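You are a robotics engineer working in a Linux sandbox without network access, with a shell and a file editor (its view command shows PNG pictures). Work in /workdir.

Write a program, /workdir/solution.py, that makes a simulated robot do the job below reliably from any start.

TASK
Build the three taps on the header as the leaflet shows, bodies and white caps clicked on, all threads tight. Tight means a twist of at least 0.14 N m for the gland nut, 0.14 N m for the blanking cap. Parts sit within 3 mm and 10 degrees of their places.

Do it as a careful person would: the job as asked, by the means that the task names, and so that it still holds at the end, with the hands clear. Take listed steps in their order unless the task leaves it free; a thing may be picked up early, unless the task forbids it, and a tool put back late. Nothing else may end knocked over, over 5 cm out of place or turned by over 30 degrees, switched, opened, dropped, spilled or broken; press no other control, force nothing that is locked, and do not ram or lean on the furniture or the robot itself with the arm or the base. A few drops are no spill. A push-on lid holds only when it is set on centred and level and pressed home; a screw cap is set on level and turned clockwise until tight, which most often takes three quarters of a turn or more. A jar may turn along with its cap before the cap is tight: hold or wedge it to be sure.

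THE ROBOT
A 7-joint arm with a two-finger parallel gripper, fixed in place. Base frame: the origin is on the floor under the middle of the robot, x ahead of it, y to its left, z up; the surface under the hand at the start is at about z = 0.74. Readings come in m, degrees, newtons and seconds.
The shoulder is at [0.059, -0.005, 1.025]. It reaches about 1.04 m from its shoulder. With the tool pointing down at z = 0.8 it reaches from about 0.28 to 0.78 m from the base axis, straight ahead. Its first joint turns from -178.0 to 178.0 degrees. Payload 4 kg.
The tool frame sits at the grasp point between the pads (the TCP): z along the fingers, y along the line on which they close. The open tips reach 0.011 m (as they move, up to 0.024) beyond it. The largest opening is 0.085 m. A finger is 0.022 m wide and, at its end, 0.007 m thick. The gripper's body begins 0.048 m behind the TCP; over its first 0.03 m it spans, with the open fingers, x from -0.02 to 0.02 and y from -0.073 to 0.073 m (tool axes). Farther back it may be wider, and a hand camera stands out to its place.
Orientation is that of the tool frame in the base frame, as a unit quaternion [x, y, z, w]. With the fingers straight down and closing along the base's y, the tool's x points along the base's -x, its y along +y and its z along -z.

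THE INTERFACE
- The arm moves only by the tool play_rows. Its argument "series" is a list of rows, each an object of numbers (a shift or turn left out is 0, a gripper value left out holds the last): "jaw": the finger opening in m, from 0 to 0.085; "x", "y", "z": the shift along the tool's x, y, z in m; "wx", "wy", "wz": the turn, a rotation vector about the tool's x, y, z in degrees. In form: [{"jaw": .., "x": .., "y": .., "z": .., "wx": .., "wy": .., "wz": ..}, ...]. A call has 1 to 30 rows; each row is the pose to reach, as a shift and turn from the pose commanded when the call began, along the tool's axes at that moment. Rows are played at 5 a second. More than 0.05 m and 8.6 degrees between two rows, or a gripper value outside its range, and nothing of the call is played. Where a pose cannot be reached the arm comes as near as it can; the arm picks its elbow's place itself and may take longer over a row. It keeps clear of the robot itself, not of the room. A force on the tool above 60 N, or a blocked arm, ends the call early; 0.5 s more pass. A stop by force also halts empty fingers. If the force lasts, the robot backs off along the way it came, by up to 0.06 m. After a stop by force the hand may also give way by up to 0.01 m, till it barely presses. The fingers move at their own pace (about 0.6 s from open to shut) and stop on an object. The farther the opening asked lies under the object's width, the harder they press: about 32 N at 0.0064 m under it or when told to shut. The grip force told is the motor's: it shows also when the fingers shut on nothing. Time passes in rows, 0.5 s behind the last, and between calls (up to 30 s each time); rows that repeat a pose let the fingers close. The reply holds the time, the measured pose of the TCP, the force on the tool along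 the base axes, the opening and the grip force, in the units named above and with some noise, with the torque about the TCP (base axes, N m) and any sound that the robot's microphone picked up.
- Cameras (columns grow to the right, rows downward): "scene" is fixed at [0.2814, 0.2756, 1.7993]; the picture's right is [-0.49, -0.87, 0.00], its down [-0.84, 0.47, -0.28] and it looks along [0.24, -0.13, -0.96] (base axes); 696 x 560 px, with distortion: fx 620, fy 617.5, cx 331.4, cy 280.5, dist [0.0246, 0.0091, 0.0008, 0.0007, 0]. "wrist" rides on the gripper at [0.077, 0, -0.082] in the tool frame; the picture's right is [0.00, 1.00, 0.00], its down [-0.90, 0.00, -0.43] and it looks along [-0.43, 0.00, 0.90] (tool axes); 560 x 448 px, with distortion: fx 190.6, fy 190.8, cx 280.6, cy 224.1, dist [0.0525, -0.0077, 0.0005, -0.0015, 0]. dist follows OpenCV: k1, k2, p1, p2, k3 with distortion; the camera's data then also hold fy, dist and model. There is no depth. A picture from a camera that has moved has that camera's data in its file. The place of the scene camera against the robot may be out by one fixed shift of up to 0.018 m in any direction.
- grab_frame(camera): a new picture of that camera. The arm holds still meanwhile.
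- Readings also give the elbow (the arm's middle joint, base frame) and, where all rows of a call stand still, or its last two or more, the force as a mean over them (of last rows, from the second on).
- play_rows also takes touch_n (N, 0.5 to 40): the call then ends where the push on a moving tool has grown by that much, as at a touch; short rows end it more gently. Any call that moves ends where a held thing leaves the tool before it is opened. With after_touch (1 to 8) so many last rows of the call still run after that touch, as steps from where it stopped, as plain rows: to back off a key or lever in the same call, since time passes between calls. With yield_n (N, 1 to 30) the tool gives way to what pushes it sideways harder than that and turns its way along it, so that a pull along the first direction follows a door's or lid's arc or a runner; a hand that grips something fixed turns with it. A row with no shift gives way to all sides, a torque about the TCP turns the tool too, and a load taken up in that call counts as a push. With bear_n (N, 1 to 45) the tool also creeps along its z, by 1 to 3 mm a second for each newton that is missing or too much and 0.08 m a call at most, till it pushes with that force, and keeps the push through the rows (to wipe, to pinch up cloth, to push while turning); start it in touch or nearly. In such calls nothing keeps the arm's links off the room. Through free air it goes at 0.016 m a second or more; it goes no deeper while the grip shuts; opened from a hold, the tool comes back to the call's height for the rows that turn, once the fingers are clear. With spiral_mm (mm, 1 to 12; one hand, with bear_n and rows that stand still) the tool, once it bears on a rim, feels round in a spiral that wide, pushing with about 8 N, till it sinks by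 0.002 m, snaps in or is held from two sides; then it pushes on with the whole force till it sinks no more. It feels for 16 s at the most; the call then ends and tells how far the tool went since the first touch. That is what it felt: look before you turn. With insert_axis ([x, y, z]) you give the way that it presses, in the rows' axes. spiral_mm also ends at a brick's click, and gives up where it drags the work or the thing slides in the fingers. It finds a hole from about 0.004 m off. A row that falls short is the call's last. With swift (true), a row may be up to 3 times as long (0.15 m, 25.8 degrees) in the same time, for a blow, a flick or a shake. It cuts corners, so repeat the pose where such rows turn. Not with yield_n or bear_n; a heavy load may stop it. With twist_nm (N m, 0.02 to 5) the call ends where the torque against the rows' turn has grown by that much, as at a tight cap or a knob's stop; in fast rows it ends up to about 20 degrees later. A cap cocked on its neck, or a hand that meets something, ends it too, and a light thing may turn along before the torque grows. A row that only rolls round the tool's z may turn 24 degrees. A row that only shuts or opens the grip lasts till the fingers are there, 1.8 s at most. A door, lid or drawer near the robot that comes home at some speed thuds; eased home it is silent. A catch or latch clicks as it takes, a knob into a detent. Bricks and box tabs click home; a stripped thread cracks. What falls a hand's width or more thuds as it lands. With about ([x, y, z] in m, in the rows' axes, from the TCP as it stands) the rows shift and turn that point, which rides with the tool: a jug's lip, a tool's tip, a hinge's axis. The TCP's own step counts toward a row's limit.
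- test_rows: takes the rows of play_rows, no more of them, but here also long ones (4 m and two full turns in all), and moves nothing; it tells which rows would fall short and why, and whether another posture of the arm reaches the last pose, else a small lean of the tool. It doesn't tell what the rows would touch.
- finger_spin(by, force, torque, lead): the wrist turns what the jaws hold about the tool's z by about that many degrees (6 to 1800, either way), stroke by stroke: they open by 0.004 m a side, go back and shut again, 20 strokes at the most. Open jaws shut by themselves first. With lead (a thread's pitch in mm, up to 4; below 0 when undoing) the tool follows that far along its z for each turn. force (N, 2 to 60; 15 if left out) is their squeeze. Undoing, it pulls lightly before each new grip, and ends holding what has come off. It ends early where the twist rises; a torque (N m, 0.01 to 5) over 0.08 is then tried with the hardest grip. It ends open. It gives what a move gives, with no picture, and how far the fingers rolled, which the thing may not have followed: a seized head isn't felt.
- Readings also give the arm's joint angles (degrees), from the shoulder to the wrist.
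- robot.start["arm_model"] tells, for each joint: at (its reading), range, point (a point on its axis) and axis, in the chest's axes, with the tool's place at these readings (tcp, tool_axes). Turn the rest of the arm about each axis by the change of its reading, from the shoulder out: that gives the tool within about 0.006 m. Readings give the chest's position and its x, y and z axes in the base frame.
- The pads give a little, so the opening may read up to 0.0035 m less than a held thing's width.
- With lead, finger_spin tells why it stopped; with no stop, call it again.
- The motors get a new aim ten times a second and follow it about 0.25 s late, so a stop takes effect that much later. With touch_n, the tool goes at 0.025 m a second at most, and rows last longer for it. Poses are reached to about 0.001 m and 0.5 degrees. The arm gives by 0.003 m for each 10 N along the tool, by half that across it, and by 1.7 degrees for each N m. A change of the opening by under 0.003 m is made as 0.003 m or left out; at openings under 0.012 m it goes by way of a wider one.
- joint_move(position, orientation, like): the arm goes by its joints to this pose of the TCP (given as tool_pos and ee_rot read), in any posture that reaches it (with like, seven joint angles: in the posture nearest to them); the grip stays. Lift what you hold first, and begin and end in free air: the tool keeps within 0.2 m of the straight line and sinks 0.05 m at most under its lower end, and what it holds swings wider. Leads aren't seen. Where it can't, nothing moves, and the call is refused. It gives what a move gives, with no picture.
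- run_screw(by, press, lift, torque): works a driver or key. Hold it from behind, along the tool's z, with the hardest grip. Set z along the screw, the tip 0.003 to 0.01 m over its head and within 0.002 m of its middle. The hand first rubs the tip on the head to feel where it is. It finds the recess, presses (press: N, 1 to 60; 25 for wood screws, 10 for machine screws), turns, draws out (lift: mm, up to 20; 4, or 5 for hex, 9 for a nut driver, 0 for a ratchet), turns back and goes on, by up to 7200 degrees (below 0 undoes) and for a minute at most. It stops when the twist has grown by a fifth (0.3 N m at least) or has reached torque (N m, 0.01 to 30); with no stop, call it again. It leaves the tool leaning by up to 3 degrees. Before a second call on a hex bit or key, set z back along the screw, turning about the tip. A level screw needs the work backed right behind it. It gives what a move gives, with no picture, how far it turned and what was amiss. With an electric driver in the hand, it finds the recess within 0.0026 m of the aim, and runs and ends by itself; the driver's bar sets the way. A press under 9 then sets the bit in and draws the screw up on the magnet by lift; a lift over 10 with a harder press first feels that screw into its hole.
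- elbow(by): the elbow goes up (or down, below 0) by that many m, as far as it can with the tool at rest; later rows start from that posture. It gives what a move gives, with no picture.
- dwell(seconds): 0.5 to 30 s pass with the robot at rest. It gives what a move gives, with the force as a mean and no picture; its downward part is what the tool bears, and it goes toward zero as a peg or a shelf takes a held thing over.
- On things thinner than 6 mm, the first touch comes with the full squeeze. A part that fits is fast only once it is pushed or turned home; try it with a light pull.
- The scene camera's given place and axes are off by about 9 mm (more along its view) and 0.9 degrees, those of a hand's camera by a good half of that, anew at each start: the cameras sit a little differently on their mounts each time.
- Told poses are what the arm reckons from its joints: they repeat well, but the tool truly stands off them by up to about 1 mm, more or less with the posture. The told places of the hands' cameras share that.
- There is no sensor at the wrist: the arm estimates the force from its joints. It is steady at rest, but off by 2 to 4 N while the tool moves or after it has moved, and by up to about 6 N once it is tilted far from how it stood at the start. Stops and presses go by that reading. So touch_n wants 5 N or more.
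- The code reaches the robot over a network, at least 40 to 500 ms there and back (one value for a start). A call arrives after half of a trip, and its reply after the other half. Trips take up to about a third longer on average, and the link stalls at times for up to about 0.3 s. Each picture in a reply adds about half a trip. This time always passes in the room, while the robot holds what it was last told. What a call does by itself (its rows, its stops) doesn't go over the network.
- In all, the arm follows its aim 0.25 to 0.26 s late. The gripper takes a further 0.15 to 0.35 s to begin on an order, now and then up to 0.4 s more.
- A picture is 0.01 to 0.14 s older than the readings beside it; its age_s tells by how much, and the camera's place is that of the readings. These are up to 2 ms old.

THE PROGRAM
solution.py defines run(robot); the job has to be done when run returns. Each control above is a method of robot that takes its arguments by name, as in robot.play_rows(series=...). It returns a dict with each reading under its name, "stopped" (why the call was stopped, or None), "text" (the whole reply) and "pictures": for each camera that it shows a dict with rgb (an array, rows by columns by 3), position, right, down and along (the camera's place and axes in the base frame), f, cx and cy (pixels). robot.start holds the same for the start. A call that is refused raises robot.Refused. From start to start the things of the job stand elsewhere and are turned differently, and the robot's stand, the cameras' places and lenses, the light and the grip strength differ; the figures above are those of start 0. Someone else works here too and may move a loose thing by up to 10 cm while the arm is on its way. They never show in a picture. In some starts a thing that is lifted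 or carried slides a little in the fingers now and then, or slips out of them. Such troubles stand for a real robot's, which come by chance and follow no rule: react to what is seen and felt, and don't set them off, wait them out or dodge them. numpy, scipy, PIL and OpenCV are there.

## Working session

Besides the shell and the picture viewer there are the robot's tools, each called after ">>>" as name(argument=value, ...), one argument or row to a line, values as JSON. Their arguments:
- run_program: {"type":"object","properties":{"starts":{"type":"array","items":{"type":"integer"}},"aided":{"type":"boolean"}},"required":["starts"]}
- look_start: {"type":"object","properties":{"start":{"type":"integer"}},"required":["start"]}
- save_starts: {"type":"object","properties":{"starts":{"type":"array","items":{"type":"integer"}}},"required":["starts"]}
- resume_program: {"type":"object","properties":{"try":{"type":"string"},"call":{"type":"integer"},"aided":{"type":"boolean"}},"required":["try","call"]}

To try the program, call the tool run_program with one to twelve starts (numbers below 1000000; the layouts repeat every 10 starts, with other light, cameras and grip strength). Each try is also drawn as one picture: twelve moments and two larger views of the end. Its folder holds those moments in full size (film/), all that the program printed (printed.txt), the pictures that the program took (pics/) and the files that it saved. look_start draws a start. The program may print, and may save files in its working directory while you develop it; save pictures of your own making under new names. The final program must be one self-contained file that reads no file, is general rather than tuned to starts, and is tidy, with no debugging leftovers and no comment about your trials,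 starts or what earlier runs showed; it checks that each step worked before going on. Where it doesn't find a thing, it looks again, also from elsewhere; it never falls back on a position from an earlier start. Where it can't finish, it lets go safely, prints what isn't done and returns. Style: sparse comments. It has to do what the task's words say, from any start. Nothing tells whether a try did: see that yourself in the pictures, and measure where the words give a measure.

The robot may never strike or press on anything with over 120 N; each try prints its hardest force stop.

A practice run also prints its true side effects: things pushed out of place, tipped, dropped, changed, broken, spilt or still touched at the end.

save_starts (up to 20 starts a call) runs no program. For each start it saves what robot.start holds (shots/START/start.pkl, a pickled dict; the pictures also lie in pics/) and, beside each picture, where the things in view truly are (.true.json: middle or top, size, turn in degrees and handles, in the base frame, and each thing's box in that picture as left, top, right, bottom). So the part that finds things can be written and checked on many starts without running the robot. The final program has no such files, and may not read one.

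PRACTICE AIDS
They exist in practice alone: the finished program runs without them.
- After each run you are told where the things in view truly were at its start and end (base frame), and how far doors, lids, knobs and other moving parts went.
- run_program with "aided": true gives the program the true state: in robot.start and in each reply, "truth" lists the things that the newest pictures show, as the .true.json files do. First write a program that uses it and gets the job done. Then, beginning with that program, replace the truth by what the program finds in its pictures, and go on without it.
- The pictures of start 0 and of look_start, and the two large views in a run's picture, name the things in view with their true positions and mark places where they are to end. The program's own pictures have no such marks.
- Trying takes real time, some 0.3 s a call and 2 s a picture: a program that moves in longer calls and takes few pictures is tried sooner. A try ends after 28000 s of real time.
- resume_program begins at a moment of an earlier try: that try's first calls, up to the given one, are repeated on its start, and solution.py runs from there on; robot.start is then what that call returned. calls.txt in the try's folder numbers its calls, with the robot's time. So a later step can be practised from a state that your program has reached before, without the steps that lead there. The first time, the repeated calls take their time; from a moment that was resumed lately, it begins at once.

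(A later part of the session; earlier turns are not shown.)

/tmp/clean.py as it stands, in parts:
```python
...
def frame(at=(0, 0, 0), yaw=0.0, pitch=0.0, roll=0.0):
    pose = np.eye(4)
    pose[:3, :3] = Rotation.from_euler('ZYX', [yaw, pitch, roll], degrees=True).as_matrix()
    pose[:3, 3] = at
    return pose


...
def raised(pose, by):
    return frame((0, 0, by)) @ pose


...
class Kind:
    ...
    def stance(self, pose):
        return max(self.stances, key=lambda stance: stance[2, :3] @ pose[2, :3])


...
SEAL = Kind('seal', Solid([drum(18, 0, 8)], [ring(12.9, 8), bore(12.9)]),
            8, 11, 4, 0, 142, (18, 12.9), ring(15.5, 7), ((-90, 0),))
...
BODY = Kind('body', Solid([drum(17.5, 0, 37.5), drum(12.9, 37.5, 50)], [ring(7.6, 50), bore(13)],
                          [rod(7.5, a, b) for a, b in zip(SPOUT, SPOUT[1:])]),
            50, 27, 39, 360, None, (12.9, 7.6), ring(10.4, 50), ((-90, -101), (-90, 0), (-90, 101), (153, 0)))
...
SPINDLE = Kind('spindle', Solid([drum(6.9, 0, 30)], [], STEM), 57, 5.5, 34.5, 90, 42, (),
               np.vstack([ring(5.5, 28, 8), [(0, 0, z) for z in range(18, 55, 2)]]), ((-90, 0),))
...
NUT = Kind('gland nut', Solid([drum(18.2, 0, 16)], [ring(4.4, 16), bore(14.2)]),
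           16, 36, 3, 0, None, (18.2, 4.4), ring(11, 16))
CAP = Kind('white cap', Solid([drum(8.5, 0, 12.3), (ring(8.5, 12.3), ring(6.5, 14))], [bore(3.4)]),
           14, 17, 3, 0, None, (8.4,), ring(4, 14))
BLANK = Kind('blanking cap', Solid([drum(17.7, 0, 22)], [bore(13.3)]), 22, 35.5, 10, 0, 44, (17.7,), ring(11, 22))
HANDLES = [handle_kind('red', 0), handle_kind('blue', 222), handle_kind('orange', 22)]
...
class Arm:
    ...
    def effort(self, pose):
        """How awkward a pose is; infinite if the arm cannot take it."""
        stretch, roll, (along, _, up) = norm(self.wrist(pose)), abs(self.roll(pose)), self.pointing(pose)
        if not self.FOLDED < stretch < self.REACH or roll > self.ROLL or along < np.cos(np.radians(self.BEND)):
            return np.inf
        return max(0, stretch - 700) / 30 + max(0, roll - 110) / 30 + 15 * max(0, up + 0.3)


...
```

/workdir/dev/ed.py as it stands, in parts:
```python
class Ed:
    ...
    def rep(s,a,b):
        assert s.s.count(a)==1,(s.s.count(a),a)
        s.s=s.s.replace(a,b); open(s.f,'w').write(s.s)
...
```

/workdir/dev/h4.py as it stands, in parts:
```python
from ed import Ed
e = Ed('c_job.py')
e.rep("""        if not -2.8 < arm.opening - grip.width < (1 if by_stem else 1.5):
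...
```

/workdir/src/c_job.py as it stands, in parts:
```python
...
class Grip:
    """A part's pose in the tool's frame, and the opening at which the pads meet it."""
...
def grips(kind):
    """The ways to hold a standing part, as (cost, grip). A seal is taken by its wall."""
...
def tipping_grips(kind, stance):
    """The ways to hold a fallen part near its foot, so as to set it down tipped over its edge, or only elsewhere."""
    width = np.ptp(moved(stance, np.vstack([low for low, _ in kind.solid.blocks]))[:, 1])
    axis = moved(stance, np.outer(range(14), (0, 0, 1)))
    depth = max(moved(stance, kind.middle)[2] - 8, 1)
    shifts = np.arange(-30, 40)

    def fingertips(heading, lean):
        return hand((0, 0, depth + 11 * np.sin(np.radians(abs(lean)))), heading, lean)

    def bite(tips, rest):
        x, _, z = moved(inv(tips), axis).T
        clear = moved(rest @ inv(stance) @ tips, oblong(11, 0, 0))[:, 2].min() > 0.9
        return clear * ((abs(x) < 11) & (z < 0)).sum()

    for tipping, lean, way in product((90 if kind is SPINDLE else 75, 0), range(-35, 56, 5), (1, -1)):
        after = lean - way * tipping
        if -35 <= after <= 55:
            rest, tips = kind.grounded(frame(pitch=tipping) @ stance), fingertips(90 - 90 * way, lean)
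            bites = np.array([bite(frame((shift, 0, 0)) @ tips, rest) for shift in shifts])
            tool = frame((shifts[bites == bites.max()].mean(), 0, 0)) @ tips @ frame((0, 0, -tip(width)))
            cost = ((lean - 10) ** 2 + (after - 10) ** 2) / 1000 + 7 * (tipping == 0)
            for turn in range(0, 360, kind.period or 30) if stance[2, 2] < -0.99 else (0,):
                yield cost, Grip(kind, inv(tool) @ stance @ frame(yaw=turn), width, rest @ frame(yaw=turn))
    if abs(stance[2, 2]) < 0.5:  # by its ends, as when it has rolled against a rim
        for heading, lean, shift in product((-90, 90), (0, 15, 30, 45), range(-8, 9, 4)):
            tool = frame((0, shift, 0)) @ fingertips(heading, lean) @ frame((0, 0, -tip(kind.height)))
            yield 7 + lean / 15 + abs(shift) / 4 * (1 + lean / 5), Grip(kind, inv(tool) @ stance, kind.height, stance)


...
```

>>> run_program(
  starts=[89,82,83,85,86,87,88,91,92,93,94,95],
  aided=true,
)

```text
start 89: the program ran to its end; ended at 1535 s after 668 calls; force stops 0; side effects: none; picture: runs/037_start89/film.png
truly, at the start (base frame, m): tap header middle [0.575, -0.03, 0.775], turned -90.0 degrees; outlet seal middle [0.521, 0.34, 0.748], turned -92.0 degrees; tap spindle middle [0.52, -0.23, 0.772], turned -90.0 degrees; red wing handle middle [0.79, -0.272, 0.751], turned 140.0 degrees; outlet seal middle [0.519, 0.26, 0.748], turned -92.0 degrees; tap spindle middle [0.52, -0.31, 0.772], turned -90.0 degrees; blue wing handle middle [0.711, -0.32, 0.751], turned 176.0 degrees; outlet seal middle [0.516, 0.18, 0.748], turned -92.0 degrees; tap spindle middle [0.52, -0.39, 0.772], turned -90.0 degrees; orange wing handle middle [0.574, -0.311, 0.751], turned 37.0 degrees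; tap body middle [0.654, 0.378, 0.769], turned 6.0 degrees; gland nut middle [0.698, -0.129, 0.748], turned 6.0 degrees; handle cap middle [0.751, -0.124, 0.747], turned -176.0 degrees; tap body middle [0.751, 0.217, 0.769], turned 130.0 degrees; gland nut middle [0.786, -0.363, 0.752], turned -166.0 degrees; handle cap middle [0.785, -0.12, 0.747], turned -176.0 degrees
truly, at the end (base frame, m): tap header middle [0.575, -0.03, 0.775], turned -90.0 degrees; outlet seal middle [0.591, -0.074, 0.79], turned -168.0 degrees; tap spindle middle [0.52, -0.23, 0.772], turned -90.0 degrees; red wing handle middle [0.79, -0.272, 0.751], turned 140.0 degrees; outlet seal middle [0.59, 0.003, 0.79], turned -173.0 degrees; tap spindle middle [0.52, -0.31, 0.772], turned -90.0 degrees; blue wing handle middle [0.711, -0.32, 0.751], turned 176.0 degrees; outlet seal middle [0.59, 0.078, 0.79], turned -106.0 degrees; tap spindle middle [0.52, -0.39, 0.772], turned -90.0 degrees; orange wing handle middle [0.574, -0.311, 0.751], turned 37.0 degrees; gland nut middle [0.698, -0.129, 0.748], turned 6.0 degrees; handle cap middle [0.751, -0.124, 0.747], turned -176.0 degrees; tap body middle [0.427, 0.364, 0.765], turned 132.0 degrees; gland nut middle [0.786, -0.363, 0.752], turned -166.0 degrees; handle cap middle [0.785, -0.12, 0.747], turned -176.0 degrees; tap body middle [0.747, 0.063, 0.765], turned 84.0 degrees

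start 82: the program ran to its end; ended at 1633 s after 796 calls; force stops 0; side effects: none; picture: runs/037_start82/film.png
truly, at the start (base frame, m): tap header middle [0.575, -0.03, 0.775], turned -90.0 degrees; outlet seal middle [0.517, 0.331, 0.748], turned -89.0 degrees; tap spindle middle [0.52, -0.23, 0.772], turned -90.0 degrees; red wing handle middle [0.776, -0.135, 0.747], turned -153.0 degrees; outlet seal middle [0.519, 0.251, 0.748], turned -89.0 degrees; tap spindle middle [0.52, -0.31, 0.772], turned -90.0 degrees; blue wing handle middle [0.721, -0.271, 0.751], turned 19.0 degrees; outlet seal middle [0.521, 0.171, 0.748], turned -89.0 degrees; tap spindle middle [0.52, -0.39, 0.772], turned -90.0 degrees; orange wing handle middle [0.791, -0.223, 0.751], turned 12.0 degrees; tap body middle [0.684, 0.37, 0.769], turned 42.0 degrees; gland nut middle [0.699, -0.383, 0.752], turned 76.0 degrees; handle cap middle [0.785, -0.291, 0.751], turned -139.0 degrees; tap body middle [0.604, 0.261, 0.769], turned 21.0 degrees; gland nut middle [0.65, -0.317, 0.752], turned -173.0 degrees; handle cap middle [0.695, -0.141, 0.747], turned 158.0 degrees
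truly, at the end (base frame, m): tap header middle [0.575, -0.03, 0.775], turned -90.0 degrees; red wing handle middle [0.59, 0.078, 0.856], turned 90.0 degrees; outlet seal middle [0.59, 0.079, 0.79], turned -114.0 degrees; blue wing handle middle [0.59, 0.002, 0.856], turned -89.0 degrees; outlet seal middle [0.59, -0.074, 0.79], turned -112.0 degrees; orange wing handle middle [0.59, -0.074, 0.856], turned -90.0 degrees; tap body middle [0.569, -0.074, 0.819], turned -90.0 degrees; gland nut middle [0.59, -0.074, 0.841], turned 46.0 degrees; handle cap middle [0.59, 0.078, 0.871], turned 162.0 degrees; tap body middle [0.569, 0.079, 0.819], turned -92.0 degrees; gland nut middle [0.59, 0.078, 0.841], turned -143.0 degrees; handle cap middle [0.59, 0.002, 0.871], turned -171.0 degrees; tap body middle [0.569, 0.002, 0.819], turned -91.0 degrees; gland nut middle [0.59, 0.002, 0.841], turned 107.0 degrees; handle cap middle [0.59, -0.074, 0.871], turned -172.0 degrees; blanking cap middle [0.59, -0.142, 0.805], turned 163.0 degrees

start 83: the program ran to its end; ended at 1232 s after 632 calls; force stops 0; side effects: none; picture: runs/037_start83/film.png
truly, at the start (base frame, m): tap header middle [0.636, -0.09, 0.775], turned -20.0 degrees; outlet seal middle [0.524, 0.238, 0.748], turned -91.0 degrees; tap spindle middle [0.52, -0.33, 0.772], turned -90.0 degrees; red wing handle middle [0.69, -0.237, 0.747], turned 98.0 degrees; outlet seal middle [0.522, 0.158, 0.748], turned -91.0 degrees; tap spindle middle [0.52, -0.41, 0.772], turned -90.0 degrees; blue wing handle middle [0.74, -0.442, 0.751], turned 27.0 degrees; outlet seal middle [0.52, 0.078, 0.748], turned -91.0 degrees; tap spindle middle [0.52, -0.49, 0.772], turned -90.0 degrees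; orange wing handle middle [0.636, -0.48, 0.751], turned 123.0 degrees; tap body middle [0.713, 0.268, 0.769], turned -148.0 degrees; gland nut middle [0.747, -0.317, 0.752], turned -95.0 degrees; handle cap middle [0.75, -0.253, 0.747], turned -102.0 degrees; tap body middle [0.625, 0.16, 0.769], turned -11.0 degrees; gland nut middle [0.58, -0.41, 0.752], turned -90.0 degrees; handle cap middle [0.58, -0.348, 0.751], turned -110.0 degrees
truly, at the end (base frame, m): tap header middle [0.636, -0.09, 0.775], turned -20.0 degrees; outlet seal middle [0.683, -0.091, 0.79], turned -115.0 degrees; red wing handle middle [0.54, -0.039, 0.856], turned 160.0 degrees; outlet seal middle [0.61, -0.065, 0.79], turned -94.0 degrees; blue wing handle middle [0.611, -0.066, 0.856], turned -20.0 degrees; outlet seal middle [0.54, -0.039, 0.79], turned 178.0 degrees; orange wing handle middle [0.682, -0.091, 0.856], turned 160.0 degrees; tap body middle [0.534, -0.059, 0.819], turned -16.0 degrees; gland nut middle [0.682, -0.091, 0.841], turned -31.0 degrees; handle cap middle [0.611, -0.065, 0.871], turned -92.0 degrees; tap body middle [0.604, -0.085, 0.819], turned -20.0 degrees; gland nut middle [0.611, -0.065, 0.841], turned -65.0 degrees; handle cap middle [0.682, -0.091, 0.872], turned -84.0 degrees; tap body middle [0.675, -0.111, 0.819], turned -21.0 degrees; gland nut middle [0.54, -0.039, 0.841], turned 66.0 degrees; handle cap middle [0.539, -0.039, 0.871], turned 134.0 degrees

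start 85: the program ran to its end; ended at 1494 s after 776 calls; force stops 0; side effects: none; picture: runs/037_start85/film.png
truly, at the start (base frame, m): tap header middle [0.573, -0.132, 0.775], turned -90.0 degrees; outlet seal middle [0.521, 0.251, 0.748], turned -91.0 degrees; tap spindle middle [0.52, -0.33, 0.772], turned -90.0 degrees; red wing handle middle [0.764, -0.484, 0.751], turned 162.0 degrees; outlet seal middle [0.52, 0.171, 0.748], turned -91.0 degrees; tap spindle middle [0.52, -0.41, 0.772], turned -90.0 degrees; blue wing handle middle [0.703, -0.251, 0.747], turned 153.0 degrees; outlet seal middle [0.519, 0.091, 0.748], turned -91.0 degrees; tap spindle middle [0.52, -0.49, 0.772], turned -90.0 degrees; orange wing handle middle [0.638, -0.404, 0.751], turned 82.0 degrees; tap body middle [0.722, 0.13, 0.769], turned 16.0 degrees; gland nut middle [0.767, -0.39, 0.752], turned -173.0 degrees; handle cap middle [0.704, -0.184, 0.747], turned -103.0 degrees; tap body middle [0.596, 0.158, 0.769], turned -127.0 degrees; gland nut middle [0.67, -0.334, 0.752], turned -1.0 degrees; handle cap middle [0.74, -0.435, 0.751], turned -123.0 degrees
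truly, at the end (base frame, m): tap header middle [0.573, -0.132, 0.775], turned -90.0 degrees; outlet seal middle [0.587, -0.024, 0.79], turned -162.0 degrees; red wing handle middle [0.588, -0.024, 0.856], turned 90.0 degrees; outlet seal middle [0.588, -0.176, 0.79], turned -150.0 degrees; blue wing handle middle [0.588, -0.1, 0.856], turned 90.0 degrees; outlet seal middle [0.588, -0.1, 0.79], turned -116.0 degrees; orange wing handle middle [0.588, -0.176, 0.856], turned 90.0 degrees; tap body middle [0.567, -0.024, 0.819], turned -90.0 degrees; gland nut middle [0.588, -0.176, 0.841], turned 127.0 degrees; handle cap middle [0.588, -0.176, 0.871], turned -103.0 degrees; tap body middle [0.567, -0.1, 0.819], turned -90.0 degrees; gland nut middle [0.588, -0.1, 0.841], turned 14.0 degrees; handle cap middle [0.588, -0.1, 0.871], turned 179.0 degrees; tap body middle [0.567, -0.175, 0.819], turned -92.0 degrees; gland nut middle [0.588, -0.024, 0.841], turned -75.0 degrees; handle cap middle [0.588, -0.024, 0.871], turned 123.0 degrees

start 86: the program ran to its end; ended at 1701 s after 855 calls; force stops 0; side effects: none; picture: runs/037_start86/film.png
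truly, at the start (base frame, m): tap header middle [0.659, 0.003, 0.775], turned -5.0 degrees; outlet seal middle [0.496, 0.335, 0.748], turned -87.0 degrees; tap spindle middle [0.52, -0.23, 0.772], turned -90.0 degrees; red wing handle middle [0.751, -0.116, 0.747], turned 115.0 degrees; outlet seal middle [0.5, 0.255, 0.748], turned -87.0 degrees; tap spindle middle [0.52, -0.31, 0.772], turned -90.0 degrees; blue wing handle middle [0.734, -0.339, 0.751], turned 121.0 degrees; outlet seal middle [0.505, 0.176, 0.748], turned -87.0 degrees; tap spindle middle [0.52, -0.39, 0.772], turned -90.0 degrees; orange wing handle middle [0.64, -0.23, 0.751], turned -90.0 degrees; tap body middle [0.632, 0.365, 0.769], turned 75.0 degrees; gland nut middle [0.58, -0.23, 0.752], turned -90.0 degrees; handle cap middle [0.7, -0.144, 0.747], turned -148.0 degrees; tap body middle [0.605, 0.225, 0.77], turned 164.0 degrees; gland nut middle [0.636, -0.391, 0.752], turned -122.0 degrees; handle cap middle [0.586, -0.32, 0.751], turned 131.0 degrees
truly, at the end (base frame, m): tap header middle [0.659, 0.003, 0.775], turned -5.0 degrees; outlet seal middle [0.703, 0.015, 0.79], turned -127.0 degrees; red wing handle middle [0.552, 0.027, 0.856], turned 175.0 degrees; blue wing handle middle [0.628, 0.021, 0.856], turned 175.0 degrees; orange wing handle middle [0.704, 0.014, 0.856], turned -5.0 degrees; tap body middle [0.551, 0.006, 0.819], turned -4.0 degrees; gland nut middle [0.628, 0.021, 0.841], turned -170.0 degrees; handle cap middle [0.704, 0.014, 0.872], turned -138.0 degrees; tap body middle [0.702, -0.007, 0.819], turned -4.0 degrees; gland nut middle [0.704, 0.014, 0.841], turned -45.0 degrees; handle cap middle [0.552, 0.027, 0.871], turned -114.0 degrees; tap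 body middle [0.626, 0.0, 0.819], turned -7.0 degrees; gland nut middle [0.552, 0.027, 0.841], turned 17.0 degrees; handle cap middle [0.628, 0.021, 0.871], turned 115.0 degrees; blanking cap middle [0.771, 0.008, 0.805], turned -171.0 degrees; black draining tray middle [0.622, 0.305, 0.748], turned -87.0 degrees

start 87: the program ran to its end; ended at 1491 s after 740 calls; force stops 0; side effects: none; picture: runs/037_start87/film.png
truly, at the start (base frame, m): tap header middle [0.628, 0.024, 0.775], turned -3.0 degrees; outlet seal middle [0.517, 0.375, 0.748], turned -88.0 degrees; tap spindle middle [0.52, -0.18, 0.772], turned -90.0 degrees; red wing handle middle [0.684, -0.33, 0.751], turned -90.0 degrees; outlet seal middle [0.52, 0.295, 0.748], turned -88.0 degrees; tap spindle middle [0.52, -0.26, 0.772], turned -90.0 degrees; blue wing handle middle [0.739, -0.262, 0.751], turned 110.0 degrees; outlet seal middle [0.523, 0.215, 0.748], turned -88.0 degrees; tap spindle middle [0.52, -0.34, 0.772], turned -90.0 degrees; orange wing handle middle [0.715, -0.194, 0.751], turned 14.0 degrees; tap body middle [0.607, 0.443, 0.769], turned -100.0 degrees; gland nut middle [0.635, -0.341, 0.752], turned 71.0 degrees; handle cap middle [0.794, -0.336, 0.751], turned -26.0 degrees; tap body middle [0.72, 0.369, 0.769], turned 94.0 degrees; gland nut middle [0.58, -0.26, 0.752], turned -90.0 degrees; handle cap middle [0.606, -0.207, 0.751], turned -2.0 degrees
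truly, at the end (base frame, m): tap header middle [0.628, 0.024, 0.775], turned -3.0 degrees; outlet seal middle [0.52, 0.045, 0.79], turned -77.0 degrees; red wing handle middle [0.521, 0.045, 0.856], turned -3.0 degrees; outlet seal middle [0.597, 0.04, 0.79], turned -50.0 degrees; blue wing handle middle [0.597, 0.04, 0.856], turned 177.0 degrees; outlet seal middle [0.673, 0.036, 0.79], turned -179.0 degrees; orange wing handle middle [0.673, 0.036, 0.856], turned -3.0 degrees; tap body middle [0.595, 0.02, 0.819], turned -5.0 degrees; gland nut middle [0.597, 0.04, 0.841], turned 113.0 degrees; handle cap middle [0.673, 0.036, 0.871], turned -105.0 degrees; tap body middle [0.52, 0.024, 0.819], turned -3.0 degrees; gland nut middle [0.521, 0.045, 0.841], turned -63.0 degrees; handle cap middle [0.597, 0.041, 0.871], turned 26.0 degrees; tap body middle [0.672, 0.015, 0.819], turned -3.0 degrees; gland nut middle [0.673, 0.036, 0.841], turned 162.0 degrees; handle cap middle [0.521, 0.045, 0.871], turned 162.0 degrees

start 88: the program ran to its end; ended at 1392 s after 688 calls; force stops 0; side effects: none; picture: runs/037_start88/film.png
truly, at the start (base frame, m): tap header middle [0.575, 0.12, 0.775], turned -90.0 degrees; outlet seal middle [0.515, 0.488, 0.748], turned -87.0 degrees; tap spindle middle [0.52, -0.08, 0.772], turned -90.0 degrees; red wing handle middle [0.725, -0.134, 0.751], turned -82.0 degrees; outlet seal middle [0.518, 0.408, 0.748], turned -87.0 degrees; tap spindle middle [0.52, -0.16, 0.772], turned -90.0 degrees; blue wing handle middle [0.685, 0.051, 0.747], turned -74.0 degrees; outlet seal middle [0.522, 0.329, 0.748], turned -87.0 degrees; tap spindle middle [0.52, -0.24, 0.772], turned -90.0 degrees;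 orange wing handle middle [0.788, -0.102, 0.751], turned 73.0 degrees; tap body middle [0.601, 0.51, 0.77], turned 58.0 degrees; gland nut middle [0.605, -0.137, 0.752], turned 63.0 degrees; handle cap middle [0.728, 0.041, 0.747], turned -48.0 degrees; tap body middle [0.745, 0.498, 0.769], turned 62.0 degrees; gland nut middle [0.683, -0.211, 0.752], turned -179.0 degrees; handle cap middle [0.791, 0.047, 0.747], turned 25.0 degrees
truly, at the end (base frame, m): tap header middle [0.575, 0.12, 0.775], turned -90.0 degrees; outlet seal middle [0.59, 0.152, 0.79], turned -139.0 degrees; red wing handle middle [0.59, 0.228, 0.856], turned -90.0 degrees; outlet seal middle [0.59, 0.228, 0.79], turned -140.0 degrees; blue wing handle middle [0.589, 0.152, 0.856], turned -90.0 degrees; outlet seal middle [0.589, 0.076, 0.79], turned -111.0 degrees; orange wing handle middle [0.59, 0.076, 0.856], turned 90.0 degrees; tap body middle [0.569, 0.151, 0.819], turned -86.0 degrees; gland nut middle [0.59, 0.152, 0.841], turned 93.0 degrees; handle cap middle [0.589, 0.076, 0.871], turned -124.0 degrees; tap body middle [0.569, 0.229, 0.819], turned -94.0 degrees; gland nut middle [0.59, 0.228, 0.841], turned -179.0 degrees; handle cap middle [0.59, 0.152, 0.871], turned -66.0 degrees; tap body middle [0.569, 0.076, 0.819], turned -90.0 degrees; gland nut middle [0.59, 0.076, 0.841], turned 57.0 degrees; handle cap middle [0.59, 0.228, 0.871], turned 135.0 degrees

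start 91: the program ran to its end; ended at 1421 s after 663 calls; force stops 0; side effects: none; picture: runs/037_start91/film.png
truly, at the start (base frame, m): tap header middle [0.575, 0.17, 0.775], turned -90.0 degrees; outlet seal middle [0.525, 0.532, 0.748], turned -90.0 degrees; tap spindle middle [0.52, -0.03, 0.772], turned -90.0 degrees; red wing handle middle [0.701, 0.056, 0.747], turned 64.0 degrees; outlet seal middle [0.525, 0.452, 0.748], turned -90.0 degrees; tap spindle middle [0.52, -0.11, 0.772], turned -90.0 degrees; blue wing handle middle [0.757, -0.122, 0.751], turned 173.0 degrees; outlet seal middle [0.525, 0.372, 0.748], turned -90.0 degrees; tap spindle middle [0.52, -0.19, 0.772], turned -90.0 degrees; orange wing handle middle [0.639, -0.106, 0.751], turned 142.0 degrees; tap body middle [0.557, 0.603, 0.769], turned -129.0 degrees; gland nut middle [0.617, -0.2, 0.752], turned 177.0 degrees; handle cap middle [0.769, 0.015, 0.747], turned 23.0 degrees; tap body middle [0.722, 0.564, 0.769], turned -7.0 degrees; gland nut middle [0.694, -0.181, 0.752], turned -142.0 degrees; handle cap middle [0.77, -0.074, 0.751], turned 62.0 degrees
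truly, at the end (base frame, m): tap header middle [0.575, 0.17, 0.775], turned -90.0 degrees; outlet seal middle [0.59, 0.202, 0.79], turned -145.0 degrees; red wing handle middle [0.59, 0.278, 0.856], turned 90.0 degrees; outlet seal middle [0.59, 0.279, 0.79], turned -133.0 degrees; blue wing handle middle [0.59, 0.203, 0.856], turned 90.0 degrees; outlet seal middle [0.59, 0.126, 0.79], turned -105.0 degrees; orange wing handle middle [0.59, 0.126, 0.856], turned 90.0 degrees; tap body middle [0.569, 0.203, 0.819], turned -91.0 degrees; gland nut middle [0.59, 0.278, 0.841], turned -138.0 degrees; handle cap middle [0.59, 0.202, 0.871], turned 39.0 degrees; tap body middle [0.569, 0.28, 0.819], turned -93.0 degrees; gland nut middle [0.59, 0.126, 0.841], turned -112.0 degrees; handle cap middle [0.59, 0.278, 0.871], turned 62.0 degrees; tap body middle [0.569, 0.126, 0.819], turned -90.0 degrees; gland nut middle [0.59, 0.202, 0.841], turned -6.0 degrees; handle cap middle [0.59, 0.126, 0.871], turned -4.0 degrees

start 92: the program ran to its end; ended at 1557 s after 730 calls; force stops 0; side effects: none; picture: runs/037_start92/film.png
truly, at the start (base frame, m): tap header middle [0.575, -0.03, 0.775], turned -90.0 degrees; outlet seal middle [0.517, 0.331, 0.748], turned -89.0 degrees; tap spindle middle [0.52, -0.23, 0.772], turned -90.0 degrees; red wing handle middle [0.776, -0.135, 0.747], turned -153.0 degrees; outlet seal middle [0.519, 0.251, 0.748], turned -89.0 degrees; tap spindle middle [0.52, -0.31, 0.772], turned -90.0 degrees; blue wing handle middle [0.721, -0.271, 0.751], turned 19.0 degrees; outlet seal middle [0.521, 0.171, 0.748], turned -89.0 degrees; tap spindle middle [0.52, -0.39, 0.772], turned -90.0 degrees; orange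 wing handle middle [0.791, -0.223, 0.751], turned 12.0 degrees; tap body middle [0.684, 0.37, 0.769], turned 42.0 degrees; gland nut middle [0.699, -0.383, 0.752], turned 76.0 degrees; handle cap middle [0.785, -0.291, 0.751], turned -139.0 degrees; tap body middle [0.604, 0.261, 0.769], turned 21.0 degrees; gland nut middle [0.65, -0.317, 0.752], turned -173.0 degrees; handle cap middle [0.695, -0.141, 0.747], turned 158.0 degrees
truly, at the end (base frame, m): tap header middle [0.575, -0.03, 0.775], turned -90.0 degrees; outlet seal middle [0.59, -0.074, 0.79], turned -149.0 degrees; red wing handle middle [0.59, 0.078, 0.856], turned 89.0 degrees; outlet seal middle [0.59, 0.078, 0.79], turned -135.0 degrees; blue wing handle middle [0.59, 0.002, 0.856], turned -90.0 degrees; orange wing handle middle [0.59, -0.074, 0.856], turned -91.0 degrees; tap body middle [0.569, -0.073, 0.819], turned -91.0 degrees; gland nut middle [0.59, 0.002, 0.841], turned 45.0 degrees; handle cap middle [0.59, 0.078, 0.871], turned 162.0 degrees; tap body middle [0.569, 0.078, 0.819], turned -89.0 degrees; gland nut middle [0.59, 0.078, 0.841], turned -144.0 degrees; handle cap middle [0.59, 0.002, 0.871], turned -172.0 degrees; tap body middle [0.569, 0.002, 0.819], turned -89.0 degrees; gland nut middle [0.59, -0.074, 0.841], turned 115.0 degrees; handle cap middle [0.589, -0.074, 0.871], turned -173.0 degrees; blanking cap middle [0.59, -0.142, 0.805], turned 161.0 degrees

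start 93: the program ran to its end; ended at 1280 s after 654 calls; force stops 0; side effects: none; picture: runs/037_start93/film.png
truly, at the start (base frame, m): tap header middle [0.636, -0.09, 0.775], turned -20.0 degrees; outlet seal middle [0.524, 0.237, 0.748], turned -91.0 degrees; tap spindle middle [0.52, -0.33, 0.772], turned -90.0 degrees; red wing handle middle [0.69, -0.238, 0.747], turned 98.0 degrees; outlet seal middle [0.522, 0.157, 0.748], turned -91.0 degrees; tap spindle middle [0.52, -0.41, 0.772], turned -90.0 degrees; blue wing handle middle [0.74, -0.442, 0.751], turned 27.0 degrees; outlet seal middle [0.52, 0.077, 0.748], turned -91.0 degrees; tap spindle middle [0.52, -0.49, 0.772], turned -90.0 degrees; orange wing handle middle [0.636, -0.48, 0.751], turned 123.0 degrees; tap body middle [0.713, 0.267, 0.769], turned -148.0 degrees; gland nut middle [0.747, -0.317, 0.752], turned -95.0 degrees; handle cap middle [0.75, -0.253, 0.747], turned -102.0 degrees; tap body middle [0.625, 0.159, 0.769], turned -11.0 degrees; gland nut middle [0.58, -0.41, 0.752], turned -90.0 degrees; handle cap middle [0.58, -0.348, 0.751], turned -110.0 degrees
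truly, at the end (base frame, m): tap header middle [0.636, -0.09, 0.775], turned -20.0 degrees; outlet seal middle [0.682, -0.091, 0.79], turned -111.0 degrees; red wing handle middle [0.54, -0.04, 0.856], turned 160.0 degrees; outlet seal middle [0.611, -0.065, 0.79], turned -95.0 degrees; blue wing handle middle [0.611, -0.065, 0.856], turned -20.0 degrees; outlet seal middle [0.539, -0.039, 0.79], turned -31.0 degrees; orange wing handle middle [0.682, -0.091, 0.856], turned 160.0 degrees; tap body middle [0.532, -0.059, 0.819], turned -20.0 degrees; gland nut middle [0.682, -0.091, 0.841], turned -24.0 degrees; handle cap middle [0.611, -0.065, 0.871], turned -92.0 degrees; tap body middle [0.604, -0.085, 0.819], turned -20.0 degrees; gland nut middle [0.611, -0.065, 0.841], turned -65.0 degrees; handle cap middle [0.682, -0.091, 0.871], turned -84.0 degrees; tap body middle [0.675, -0.111, 0.819], turned -20.0 degrees; gland nut middle [0.539, -0.039, 0.841], turned 126.0 degrees; handle cap middle [0.54, -0.039, 0.871], turned 134.0 degrees

start 94: the program ran to its end; ended at 1258 s after 603 calls; force stops 0; side effects: none; picture: runs/037_start94/film.png
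truly, at the start (base frame, m): tap header middle [0.575, -0.03, 0.775], turned -90.0 degrees; outlet seal middle [0.525, 0.332, 0.748], turned -90.0 degrees; tap spindle middle [0.52, -0.23, 0.772], turned -90.0 degrees; red wing handle middle [0.679, -0.398, 0.751], turned -106.0 degrees; outlet seal middle [0.525, 0.252, 0.748], turned -90.0 degrees; tap spindle middle [0.52, -0.31, 0.772], turned -90.0 degrees; blue wing handle middle [0.58, -0.324, 0.751], turned -86.0 degrees; outlet seal middle [0.525, 0.172, 0.748], turned -90.0 degrees; tap spindle middle [0.52, -0.39, 0.772], turned -90.0 degrees; orange wing handle middle [0.609, -0.401, 0.751], turned 115.0 degrees; tap body middle [0.703, 0.342, 0.769], turned -59.0 degrees; gland nut middle [0.734, -0.147, 0.748], turned 83.0 degrees; handle cap middle [0.659, -0.244, 0.751], turned -78.0 degrees; tap body middle [0.601, 0.246, 0.769], turned -75.0 degrees; gland nut middle [0.727, -0.086, 0.748], turned 134.0 degrees; handle cap middle [0.754, -0.403, 0.751], turned -78.0 degrees
truly, at the end (base frame, m): tap header middle [0.575, -0.03, 0.775], turned -90.0 degrees; outlet seal middle [0.59, 0.002, 0.79], turned -162.0 degrees; red wing handle middle [0.59, 0.078, 0.856], turned -91.0 degrees; outlet seal middle [0.59, 0.078, 0.79], turned -168.0 degrees; blue wing handle middle [0.59, 0.002, 0.856], turned -90.0 degrees; outlet seal middle [0.59, -0.074, 0.79], turned -104.0 degrees; orange wing handle middle [0.59, -0.074, 0.856], turned 90.0 degrees; tap body middle [0.569, 0.078, 0.819], turned -90.0 degrees; gland nut middle [0.59, 0.002, 0.841], turned 83.0 degrees; handle cap middle [0.59, 0.078, 0.871], turned -49.0 degrees; tap body middle [0.569, 0.002, 0.819], turned -90.0 degrees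; gland nut middle [0.59, -0.074, 0.841], turned 134.0 degrees; handle cap middle [0.59, 0.002, 0.871], turned -120.0 degrees; tap body middle [0.569, -0.074, 0.819], turned -90.0 degrees; gland nut middle [0.59, 0.078, 0.841], turned 173.0 degrees; handle cap middle [0.59, -0.074, 0.871], turned -10.0 degrees

start 95: the program ran to its end; ended at 1244 s after 605 calls; force stops 0; side effects: none; picture: runs/037_start95/film.png
truly, at the start (base frame, m): tap header middle [0.573, -0.132, 0.775], turned -90.0 degrees; outlet seal middle [0.521, 0.251, 0.748], turned -91.0 degrees; tap spindle middle [0.52, -0.33, 0.772], turned -90.0 degrees; red wing handle middle [0.764, -0.484, 0.751], turned 162.0 degrees; outlet seal middle [0.52, 0.171, 0.748], turned -91.0 degrees; tap spindle middle [0.52, -0.41, 0.772], turned -90.0 degrees; blue wing handle middle [0.703, -0.251, 0.747], turned 153.0 degrees; outlet seal middle [0.519, 0.091, 0.748], turned -91.0 degrees; tap spindle middle [0.52, -0.49, 0.772], turned -90.0 degrees; orange wing handle middle [0.638, -0.404, 0.751], turned 82.0 degrees; tap body middle [0.722, 0.13, 0.769], turned 16.0 degrees; gland nut middle [0.767, -0.39, 0.752], turned -173.0 degrees; handle cap middle [0.704, -0.184, 0.747], turned -103.0 degrees; tap body middle [0.596, 0.158, 0.769], turned -127.0 degrees; gland nut middle [0.67, -0.334, 0.752], turned -1.0 degrees; handle cap middle [0.74, -0.435, 0.751], turned -123.0 degrees
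truly, at the end (base frame, m): tap header middle [0.573, -0.132, 0.775], turned -90.0 degrees; outlet seal middle [0.588, -0.1, 0.79], turned -147.0 degrees; red wing handle middle [0.588, -0.024, 0.856], turned 90.0 degrees; outlet seal middle [0.588, -0.176, 0.79], turned -146.0 degrees; blue wing handle middle [0.588, -0.1, 0.856], turned 90.0 degrees; orange wing handle middle [0.588, -0.176, 0.856], turned 90.0 degrees; tap body middle [0.568, -0.024, 0.819], turned -90.0 degrees; gland nut middle [0.588, -0.176, 0.841], turned 127.0 degrees; handle cap middle [0.588, -0.176, 0.871], turned -103.0 degrees; tap body middle [0.567, -0.1, 0.819], turned -89.0 degrees; gland nut middle [0.589, -0.024, 0.841], turned 14.0 degrees; handle cap middle [0.588, -0.024, 0.871], turned 175.0 degrees; tap body middle [0.567, -0.176, 0.819], turned -90.0 degrees; gland nut middle [0.588, -0.1, 0.841], turned -75.0 degrees; handle cap middle [0.588, -0.1, 0.871], turned 119.0 degrees; blanking cap middle [0.588, -0.244, 0.805], turned 49.0 degrees
```

```bash
cd /workdir/dev; ./sm 037 130 | grep -v '^LAST\|calibrated\|^  trouble\|STOP stopped.*held\|blanking cap on the spare outlet t'
```

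```text
#### /workdir/runs/037_start82
  step =========== seal on the HOT outlet t=53 #35
seal on the HOT outlet: the seal is no longer there
  step =========== body on the HOT outlet t=230 #129
body on the HOT outlet: stopped in row 7: the held thing left the tool; the commanded pose is now the measured one
  step =========== body on the COLD outlet t=364 #192
body on the COLD outlet: stopped in row 5: the held thing left the tool; the commanded pose is now the measured one
  set down t=557 #278 p=[428.3 -50.  774.5] psi=60 F=[0.9 1.2 1.7] Mz=0.23 op=34.3 gf=26.6  room=80.00
  set down t=614 #299 p=[428.2  50.1 766. ] psi=-60 F=[ 0.9 -0.1  0.5] Mz=0.14 op=34.3 gf=25.9  room=80.00
The three taps are built and the spare outlet is capped.
#### /workdir/runs/037_start83
The three taps are built and the spare outlet is capped.
#### /workdir/runs/037_start85
  step =========== body on the RINSE outlet t=240 #138
    # 149 ['heard: thud']
body on the RINSE outlet: stopped in row 7: the held thing left the tool; the commanded pose is now the measured one
The three taps are built and the spare outlet is capped.
#### /workdir/runs/037_start86
  step =========== body on the HOT outlet t=177 #97
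body on the HOT outlet: stopped in row 6: the held thing left the tool; the commanded pose is now the measured one
  set down t=355 #174 p=[511.4 335.4 772.3] psi=120 F=[ 2.8 -1.5  0.7] Mz=0.19 op=34.6 gf=25.5  room=74.24
  step =========== gland nut on the COLD outlet t=791 #409
gland nut on the COLD outlet: the gland nut is no longer there
  step =========== white cap on the HOT outlet t=1250 #606
white cap on the HOT outlet: it has slid in the fingers
  set down t=1286 #626 p=[419.1  68.4 769.3] psi=-40 F=[ 1.5 -0.2  0. ] Mz=0.0 op=16.6 gf=25.5  room=80.00
The three taps are built and the spare outlet is capped.
#### /workdir/runs/037_start87
  step =========== seal on the COLD outlet t=118 #61
seal on the COLD outlet: the seal is no longer there
  step =========== white cap on the HOT outlet t=1066 #529
white cap on the HOT outlet: it has slid in the fingers
  set down t=1103 #548 p=[397.7  69.4 766.4] psi=-60 F=[ 0.1 -0.2 -0.5] Mz=0.11 op=16.8 gf=18.7  room=80.00
The three taps are built and the spare outlet is capped.
#### /workdir/runs/037_start88
  step =========== gland nut on the HOT outlet t=402 #233
gland nut on the HOT outlet: it has slid in the fingers
  set down t=435 #250 p=[420.9 208.  763.1] psi=20 F=[-0.5  0.9 -0.1] Mz=0.02 op=35.1 gf=35.5  room=80.00
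  step =========== white cap on the RINSE outlet t=1107 #551
white cap on the RINSE outlet: the white cap is no longer there
The three taps are built and the spare outlet is capped.
#### /workdir/runs/037_start89
  step =========== body on the HOT outlet t=167 #92
body on the HOT outlet: stopped in row 5: the held thing left the tool; the commanded pose is now the measured one
body on the HOT outlet: out of reach
body on the HOT outlet: out of reach
body on the HOT outlet: out of reach
body on the HOT outlet: out of reach
body on the HOT outlet: out of reach
body on the HOT outlet: the body is no longer there
  set down t=1154 #508 p=[567.6 306.3 782.8] psi=120 F=[1.4 1.3 1.5] Mz=0.47 op=34.8 gf=26.6  room=80.00
  set down t=1207 #529 p=[410.3 343.  764.3] psi=120 F=[0.4 0.6 1.6] Mz=0.17 op=34.4 gf=29.9  room=80.00
body on the HOT outlet: out of reach
body on the HOT outlet: out of reach
body on the HOT outlet: out of reach
Stopped: the body on the HOT outlet could not be fitted
Not done: body on the HOT outlet; body on the COLD outlet; body on the RINSE outlet; spindle on the HOT outlet; spindle on the COL
#### /workdir/runs/037_start91
  step =========== spindle on the RINSE outlet t=386 #205
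spindle on the RINSE outlet: the arm fell short of its aim
The three taps are built and the spare outlet is capped.
#### /workdir/runs/037_start92
  step =========== body on the HOT outlet t=169 #92
body on the HOT outlet: stopped in row 6: the held thing left the tool; the commanded pose is now the measured one
  step =========== body on the RINSE outlet t=348 #178
body on the RINSE outlet: stopped in row 5: the held thing left the tool; the commanded pose is now the measured one
  set down t=526 #253 p=[399.8 102.3 763.9] psi=90 F=[2.  1.3 0.3] Mz=0.42 op=34.5 gf=15.3  room=80.00
The three taps are built and the spare outlet is capped.
#### /workdir/runs/037_start93
The three taps are built and the spare outlet is capped.
#### /workdir/runs/037_start94
The three taps are built and the spare outlet is capped.
#### /workdir/runs/037_start95
The three taps are built and the spare outlet is capped.
```

```bash
cd /workdir/dev; ./st 037 89 'body on the HOT' 90 170 | grep -v '^  stock\|^  header\|^  inspect'; ./st 037 91 'spindle on the RINSE' 12 220
```

```text
  step =========== body on the HOT outlet t=167 #92
  sight #94 0.74[652.6 399.7 743.7] 0.74[652.6 399.7 743.7] 0.74[652.6 399.7 743.7] 0.09[675.  379.7 743.7]
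  plan cost 1.0 psi 6 lean 5 w 27 crowd 0.0
  pick #98 0.51 [652.6 399.6 743.7  -0.   -0.  -83.8] TRUE[654. 378. 769.] y6.0 t1
  gripped t=181 #101 p=[651.5 399.3 807. ] psi=6 F=[1.5 1.9 0.5] Mz=0.07 op=26.8 gf=30.0 
    # 103 STOP stopped in row 5: the held thing left the tool; the commanded pose is now the measured one
body on the HOT outlet: stopped in row 5: the held thing left the tool; the commanded pose is now the measured one
  trouble t=185 #103 p=[650.4 393.4 927.8] psi=4 F=[-0.4  0.3 -1.4] Mz=0.01 op=18.0 gf=0.0 False
  suspects #149 1 0.34 [584.8 515.8 771. ] t154
  examined #159  0.65 [585.8 514.8 767.5] t157 TRUE[570. 525. 760.] y52.0 t156
body on the HOT outlet: out of reach
  trouble t=313 #159 p=[482.6 436.9 850.5] psi=-15 F=[0.5 0.9 0.2] Mz=0.01 op=0.0 gf=31.5 False
  suspects #205 1 0.65 [585.6 515.1 767.3] t157
  examined #216  0.69 [585.9 514.8 767.6] t157 TRUE[570. 525. 760.] y52.0 t156
body on the HOT outlet: out of reach
  trouble t=447 #216 p=[482.8 436.1 850.1] psi=-15 F=[0.2 0.4 0.4] Mz=-0.1 op=0.0 gf=29.9 False
  suspects #262 1 0.54 [585.9 515.4 766.9] t157
  examined #272  0.67 [586.  514.6 767.6] t157 TRUE[570. 525. 760.] y52.0 t156
body on the HOT outlet: out of reach
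  trouble t=578 #272 p=[484.3 436.8 849.6] psi=-15 F=[ 0.5  1.1 -0.5] Mz=-0.06 op=0.0 gf=31.3 False
  suspects #318 1 0.66 [585.7 515.3 767.2] t157
  examined #328  0.67 [585.7 514.7 767.5] t157 TRUE[570. 525. 760.] y52.0 t156
body on the HOT outlet: out of reach
  trouble t=713 #328 p=[483.1 436.6 850.2] psi=-15 F=[ 0.8  1.  -0.3] Mz=0.04 op=0.0 gf=28.7 False
  suspects #374 1 0.65 [585.4 515.4 767.2] t157
  examined #385  0.66 [585.8 514.7 767.7] t157 TRUE[570. 525. 760.] y52.0 t156
body on the HOT outlet: out of reach
  trouble t=852 #385 p=[483.2 436.  849.6] psi=-15 F=[-0.1  0.9 -0.4] Mz=0.11 op=0.0 gf=31.1 False
  suspects #431 1 0.55 [585.7 515.2 767.4] t157
  examined #441   TRUE[570. 525. 760.] y52.0 t156
  sight #443 0.01[735.8 203.8 743.6] 0.03[736.6 204.1 739.6] 0.12[697.7 225.7 739.6]
body on the HOT outlet: the body is no longer there
  trouble t=996 #443 p=[685.7 264.2 834.6] psi=-45 F=[-0.1  1.4 -0.1] Mz=0.05 op=0.0 gf=27.5 False
  suspects #489 2 0.31 [680.3 246.1 768.6] t0 | 0.75 [684.8 237.1 771.7] t153 | 0.53 [586.4 516.1 765.2] t156
  examined #499  0.73 [684.6 236.9 771.2] t153 TRUE[682. 255. 763.] y11.0 t153
  plan cost 3.1 psi 96 lean -28 w 35.0 crowd 0.0
  gripped t=1143 #504 p=[680.7 244.6 789.2] psi=96 F=[-0.6  0.1  0.6] Mz=0.06 op=34.8 gf=27.0 
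  set down t=1154 #508 p=[567.6 306.3 782.8] psi=120 F=[1.4 1.3 1.5] Mz=0.47 op=34.8 gf=26.6  room=80.00
  examined #521  0.65 [596.7 322.5 761.4] t93 
  plan cost 3.0 psi 117 lean -32 w 34.99966682522571 crowd 0.0
  gripped t=1197 #526 p=[598.  313.5 778.9] psi=117 F=[ 0.9  0.2 -1.7] Mz=0.0 op=34.4 gf=30.4 
  set down t=1207 #529 p=[410.3 343.  764.3] psi=120 F=[0.4 0.6 1.6] Mz=0.17 op=34.4 gf=29.9  room=80.00
  examined #542  0.66 [412.2 350.8 764.3] t0 TRUE[427. 364. 765.] y132.0 t0
  examined #552  0.66 [585.6 514.8 767.5] t157 TRUE[570. 525. 760.] y52.0 t156
body on the HOT outlet: out of reach
  trouble t=1246 #552 p=[666.5 418.2 850. ] psi=75 F=[0.6 1.3 0.4] Mz=0.01 op=45.6 gf=0.1 False
  suspects #598 1 0.66 [585.6 515.8 767. ] t157
  examined #608  0.67 [585.7 514.7 767.3] t157 TRUE[570. 525. 760.] y52.0 t156
body on the HOT outlet: out of reach
  trouble t=1383 #608 p=[483.6 436.  850.4] psi=-15 F=[ 1.   0.8 -0.2] Mz=0.01 op=0.0 gf=31.0 False
  suspects #654 1 0.57 [585.4 515.1 768. ] t157
  examined #664  0.67 [585.8 514.8 767.4] t157 TRUE[570. 525. 760.] y52.0 t156
body on the HOT outlet: out of reach
  trouble t=1518 #664 p=[484.3 609.3 849.8] psi=15 F=[-0.1  2.  -1.3] Mz=-0.09 op=0.0 gf=30.7 False
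  step =========== spindle on the RINSE outlet t=386 #205
  sight #207 0.41[ 520.5 -189.   744.2] 0.41[ 520.5 -189.   744.2] 0.41[ 520.5 -189.   744.2]
  plan cost 0.1 psi -90 lean 0 w 5.5 crowd 0.0
  pick #213 0.53 [ 520.6 -189.2  744.2    0.    -0.     0. ] TRUE[ 520. -190.  772.] y-90.0 t0
  gripped t=403 #216 p=[ 520.6 -189.3  803. ] psi=-90 F=[-0.4  1.2  1.2] Mz=0.0 op=5.6 gf=42.5 
spindle on the RINSE outlet: the arm fell short of its aim
  trouble t=408 #219 p=[ 521.4 -189.5  824.8] psi=-90 F=[-0.8  0.   8.9] Mz=-0.03 op=0.0 gf=34.0 False
  header #228 [590.1 203.5 810.2   0.    0.  -89.9] d [-0.4 -0.   0.2] 0.59
  stock #240 bla0.75(621,462) red0.56(702,57) blu0.56(758,-121) ora0.56(640,-105) spi0.31(521,-189) gla0.76(618,-199) gla0.74(794,-166) gla0.71(695,-180) whi0.77(771,-73) whi0.70(769,17) whi0.56(679,126) whi0.33(852,148)
  suspects #240 1 0.31 [ 521.3 -188.6  772.7] t0
  examined #250  0.42 [ 520.9 -189.2  772.8] t1 TRUE[ 520. -190.  772.] y-90.0 t0
  sight #252 0.51[ 520.7 -189.1  744.2] 0.50[ 520.8 -189.2  744.2] 0.50[ 520.8 -189.2  744.2]
```

```bash
cd /workdir/dev; cat > q2.py <<'EOF'
from lg import *
arm=Arm.__new__(Arm); arm.shoulder=np.array([60,0,1025.])
for kind in (SEAL,BODY,SPINDLE,NUT,HANDLES[0],CAP,BLANK):
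    for i,st in enumerate(kind.stances):
        G=np.array([inv(g.pose) for c,g in (tipping_grips(kind,st) if i else grips(kind))])
        if not i: G=G[::3]
        out=[]
        for r in (230,260,300,350,700,750,800,850,900,950):
            bad=0
            for yaw in range(0,360,15):
                T=frame((r,0,744),yaw)@st@G
                bad+=not any(np.isfinite(arm.effort(raised(t,25))) for t in T)
            out.append(f'{r}:{bad}')
        print(kind.name,i,len(G),' '.join(out))
EOF
time python q2.py
```

```text
seal 0 156 230:0 260:0 300:0 350:0 700:0 750:0 800:0 850:0 900:0 950:0
seal 1 86 230:0 260:0 300:0 350:0 700:0 750:0 800:0 850:0 900:0 950:2
body 0 156 230:0 260:0 300:0 350:0 700:0 750:0 800:0 850:0 900:0 950:0
body 1 86 230:0 260:0 300:0 350:0 700:0 750:0 800:0 850:0 900:0 950:2
body 2 86 230:0 260:0 300:0 350:0 700:0 750:0 800:0 850:0 900:0 950:2
body 3 86 230:0 260:0 300:0 350:0 700:0 750:0 800:0 850:0 900:0 950:2
body 4 46 230:0 260:0 300:0 350:0 700:0 750:0 800:2 850:6 900:10 950:14
spindle 0 18 230:0 260:0 300:0 350:0 700:0 750:0 800:0 850:0 900:0 950:6
spindle 1 80 230:0 260:0 300:0 350:0 700:0 750:0 800:0 850:0 900:0 950:2
gland nut 0 156 230:0 260:0 300:0 350:0 700:0 750:0 800:0 850:0 900:0 950:0
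gland nut 1 86 230:0 260:0 300:0 350:0 700:0 750:0 800:0 850:0 900:0 950:4
gland nut 2 552 230:0 260:0 300:0 350:0 700:0 750:0 800:0 850:0 900:0 950:0
red handle 0 87 230:0 260:0 300:0 350:0 700:0 750:0 800:0 850:0 900:0 950:4
red handle 1 86 230:0 260:0 300:0 350:0 700:0 750:0 800:0 850:0 900:0 950:4
red handle 2 92 230:0 260:0 300:0 350:0 700:0 750:0 800:2 850:6 900:10 950:14
white cap 0 780 230:0 260:0 300:0 350:0 700:0 750:0 800:0 850:0 900:0 950:0
white cap 1 86 230:0 260:0 300:0 350:0 700:0 750:0 800:0 850:0 900:0 950:2
white cap 2 552 230:0 260:0 300:0 350:0 700:0 750:0 800:0 850:0 900:0 950:0
blanking cap 0 156 230:0 260:0 300:0 350:0 700:0 750:0 800:0 850:0 900:0 950:0
blanking cap 1 86 230:0 260:0 300:0 350:0 700:0 750:0 800:0 850:0 900:0 950:2
blanking cap 2 552 230:0 260:0 300:0 350:0 700:0 750:0 800:0 850:0 900:0 950:0
real	0m6.547s
user	0m6.643s
sys	0m0.052s
```

```bash
cd /workdir/dev && cat > h5.py <<'EOF'
from ed import Ed
e = Ed('c_job.py')
e.rep("""width, rest @ frame(yaw=turn))
""", """width, rest @ frame(yaw=turn))
            if stance[2, 2] < -0.5 and kind.period and not tipping:  # from another side, as when it lies far off
                for turn, span in [(-30, width), (30, width)] if kind is BODY else [(90, 50)]:
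                    yield cost + 1, Grip(kind, inv(tool) @ stance @ frame(yaw=turn), span, stance)
""")
EOF
python h5.py; python q2.py | grep 'body 4\|handle 2'; cd ..; src/final /tmp/clean.py; src/build
```

```text
body 4 122 230:0 260:0 300:0 350:0 700:0 750:0 800:0 850:0 900:2 950:6
red handle 2 130 230:0 260:0 300:0 350:0 700:0 750:0 800:0 850:0 900:0 950:4
unused run
1524 lines
```

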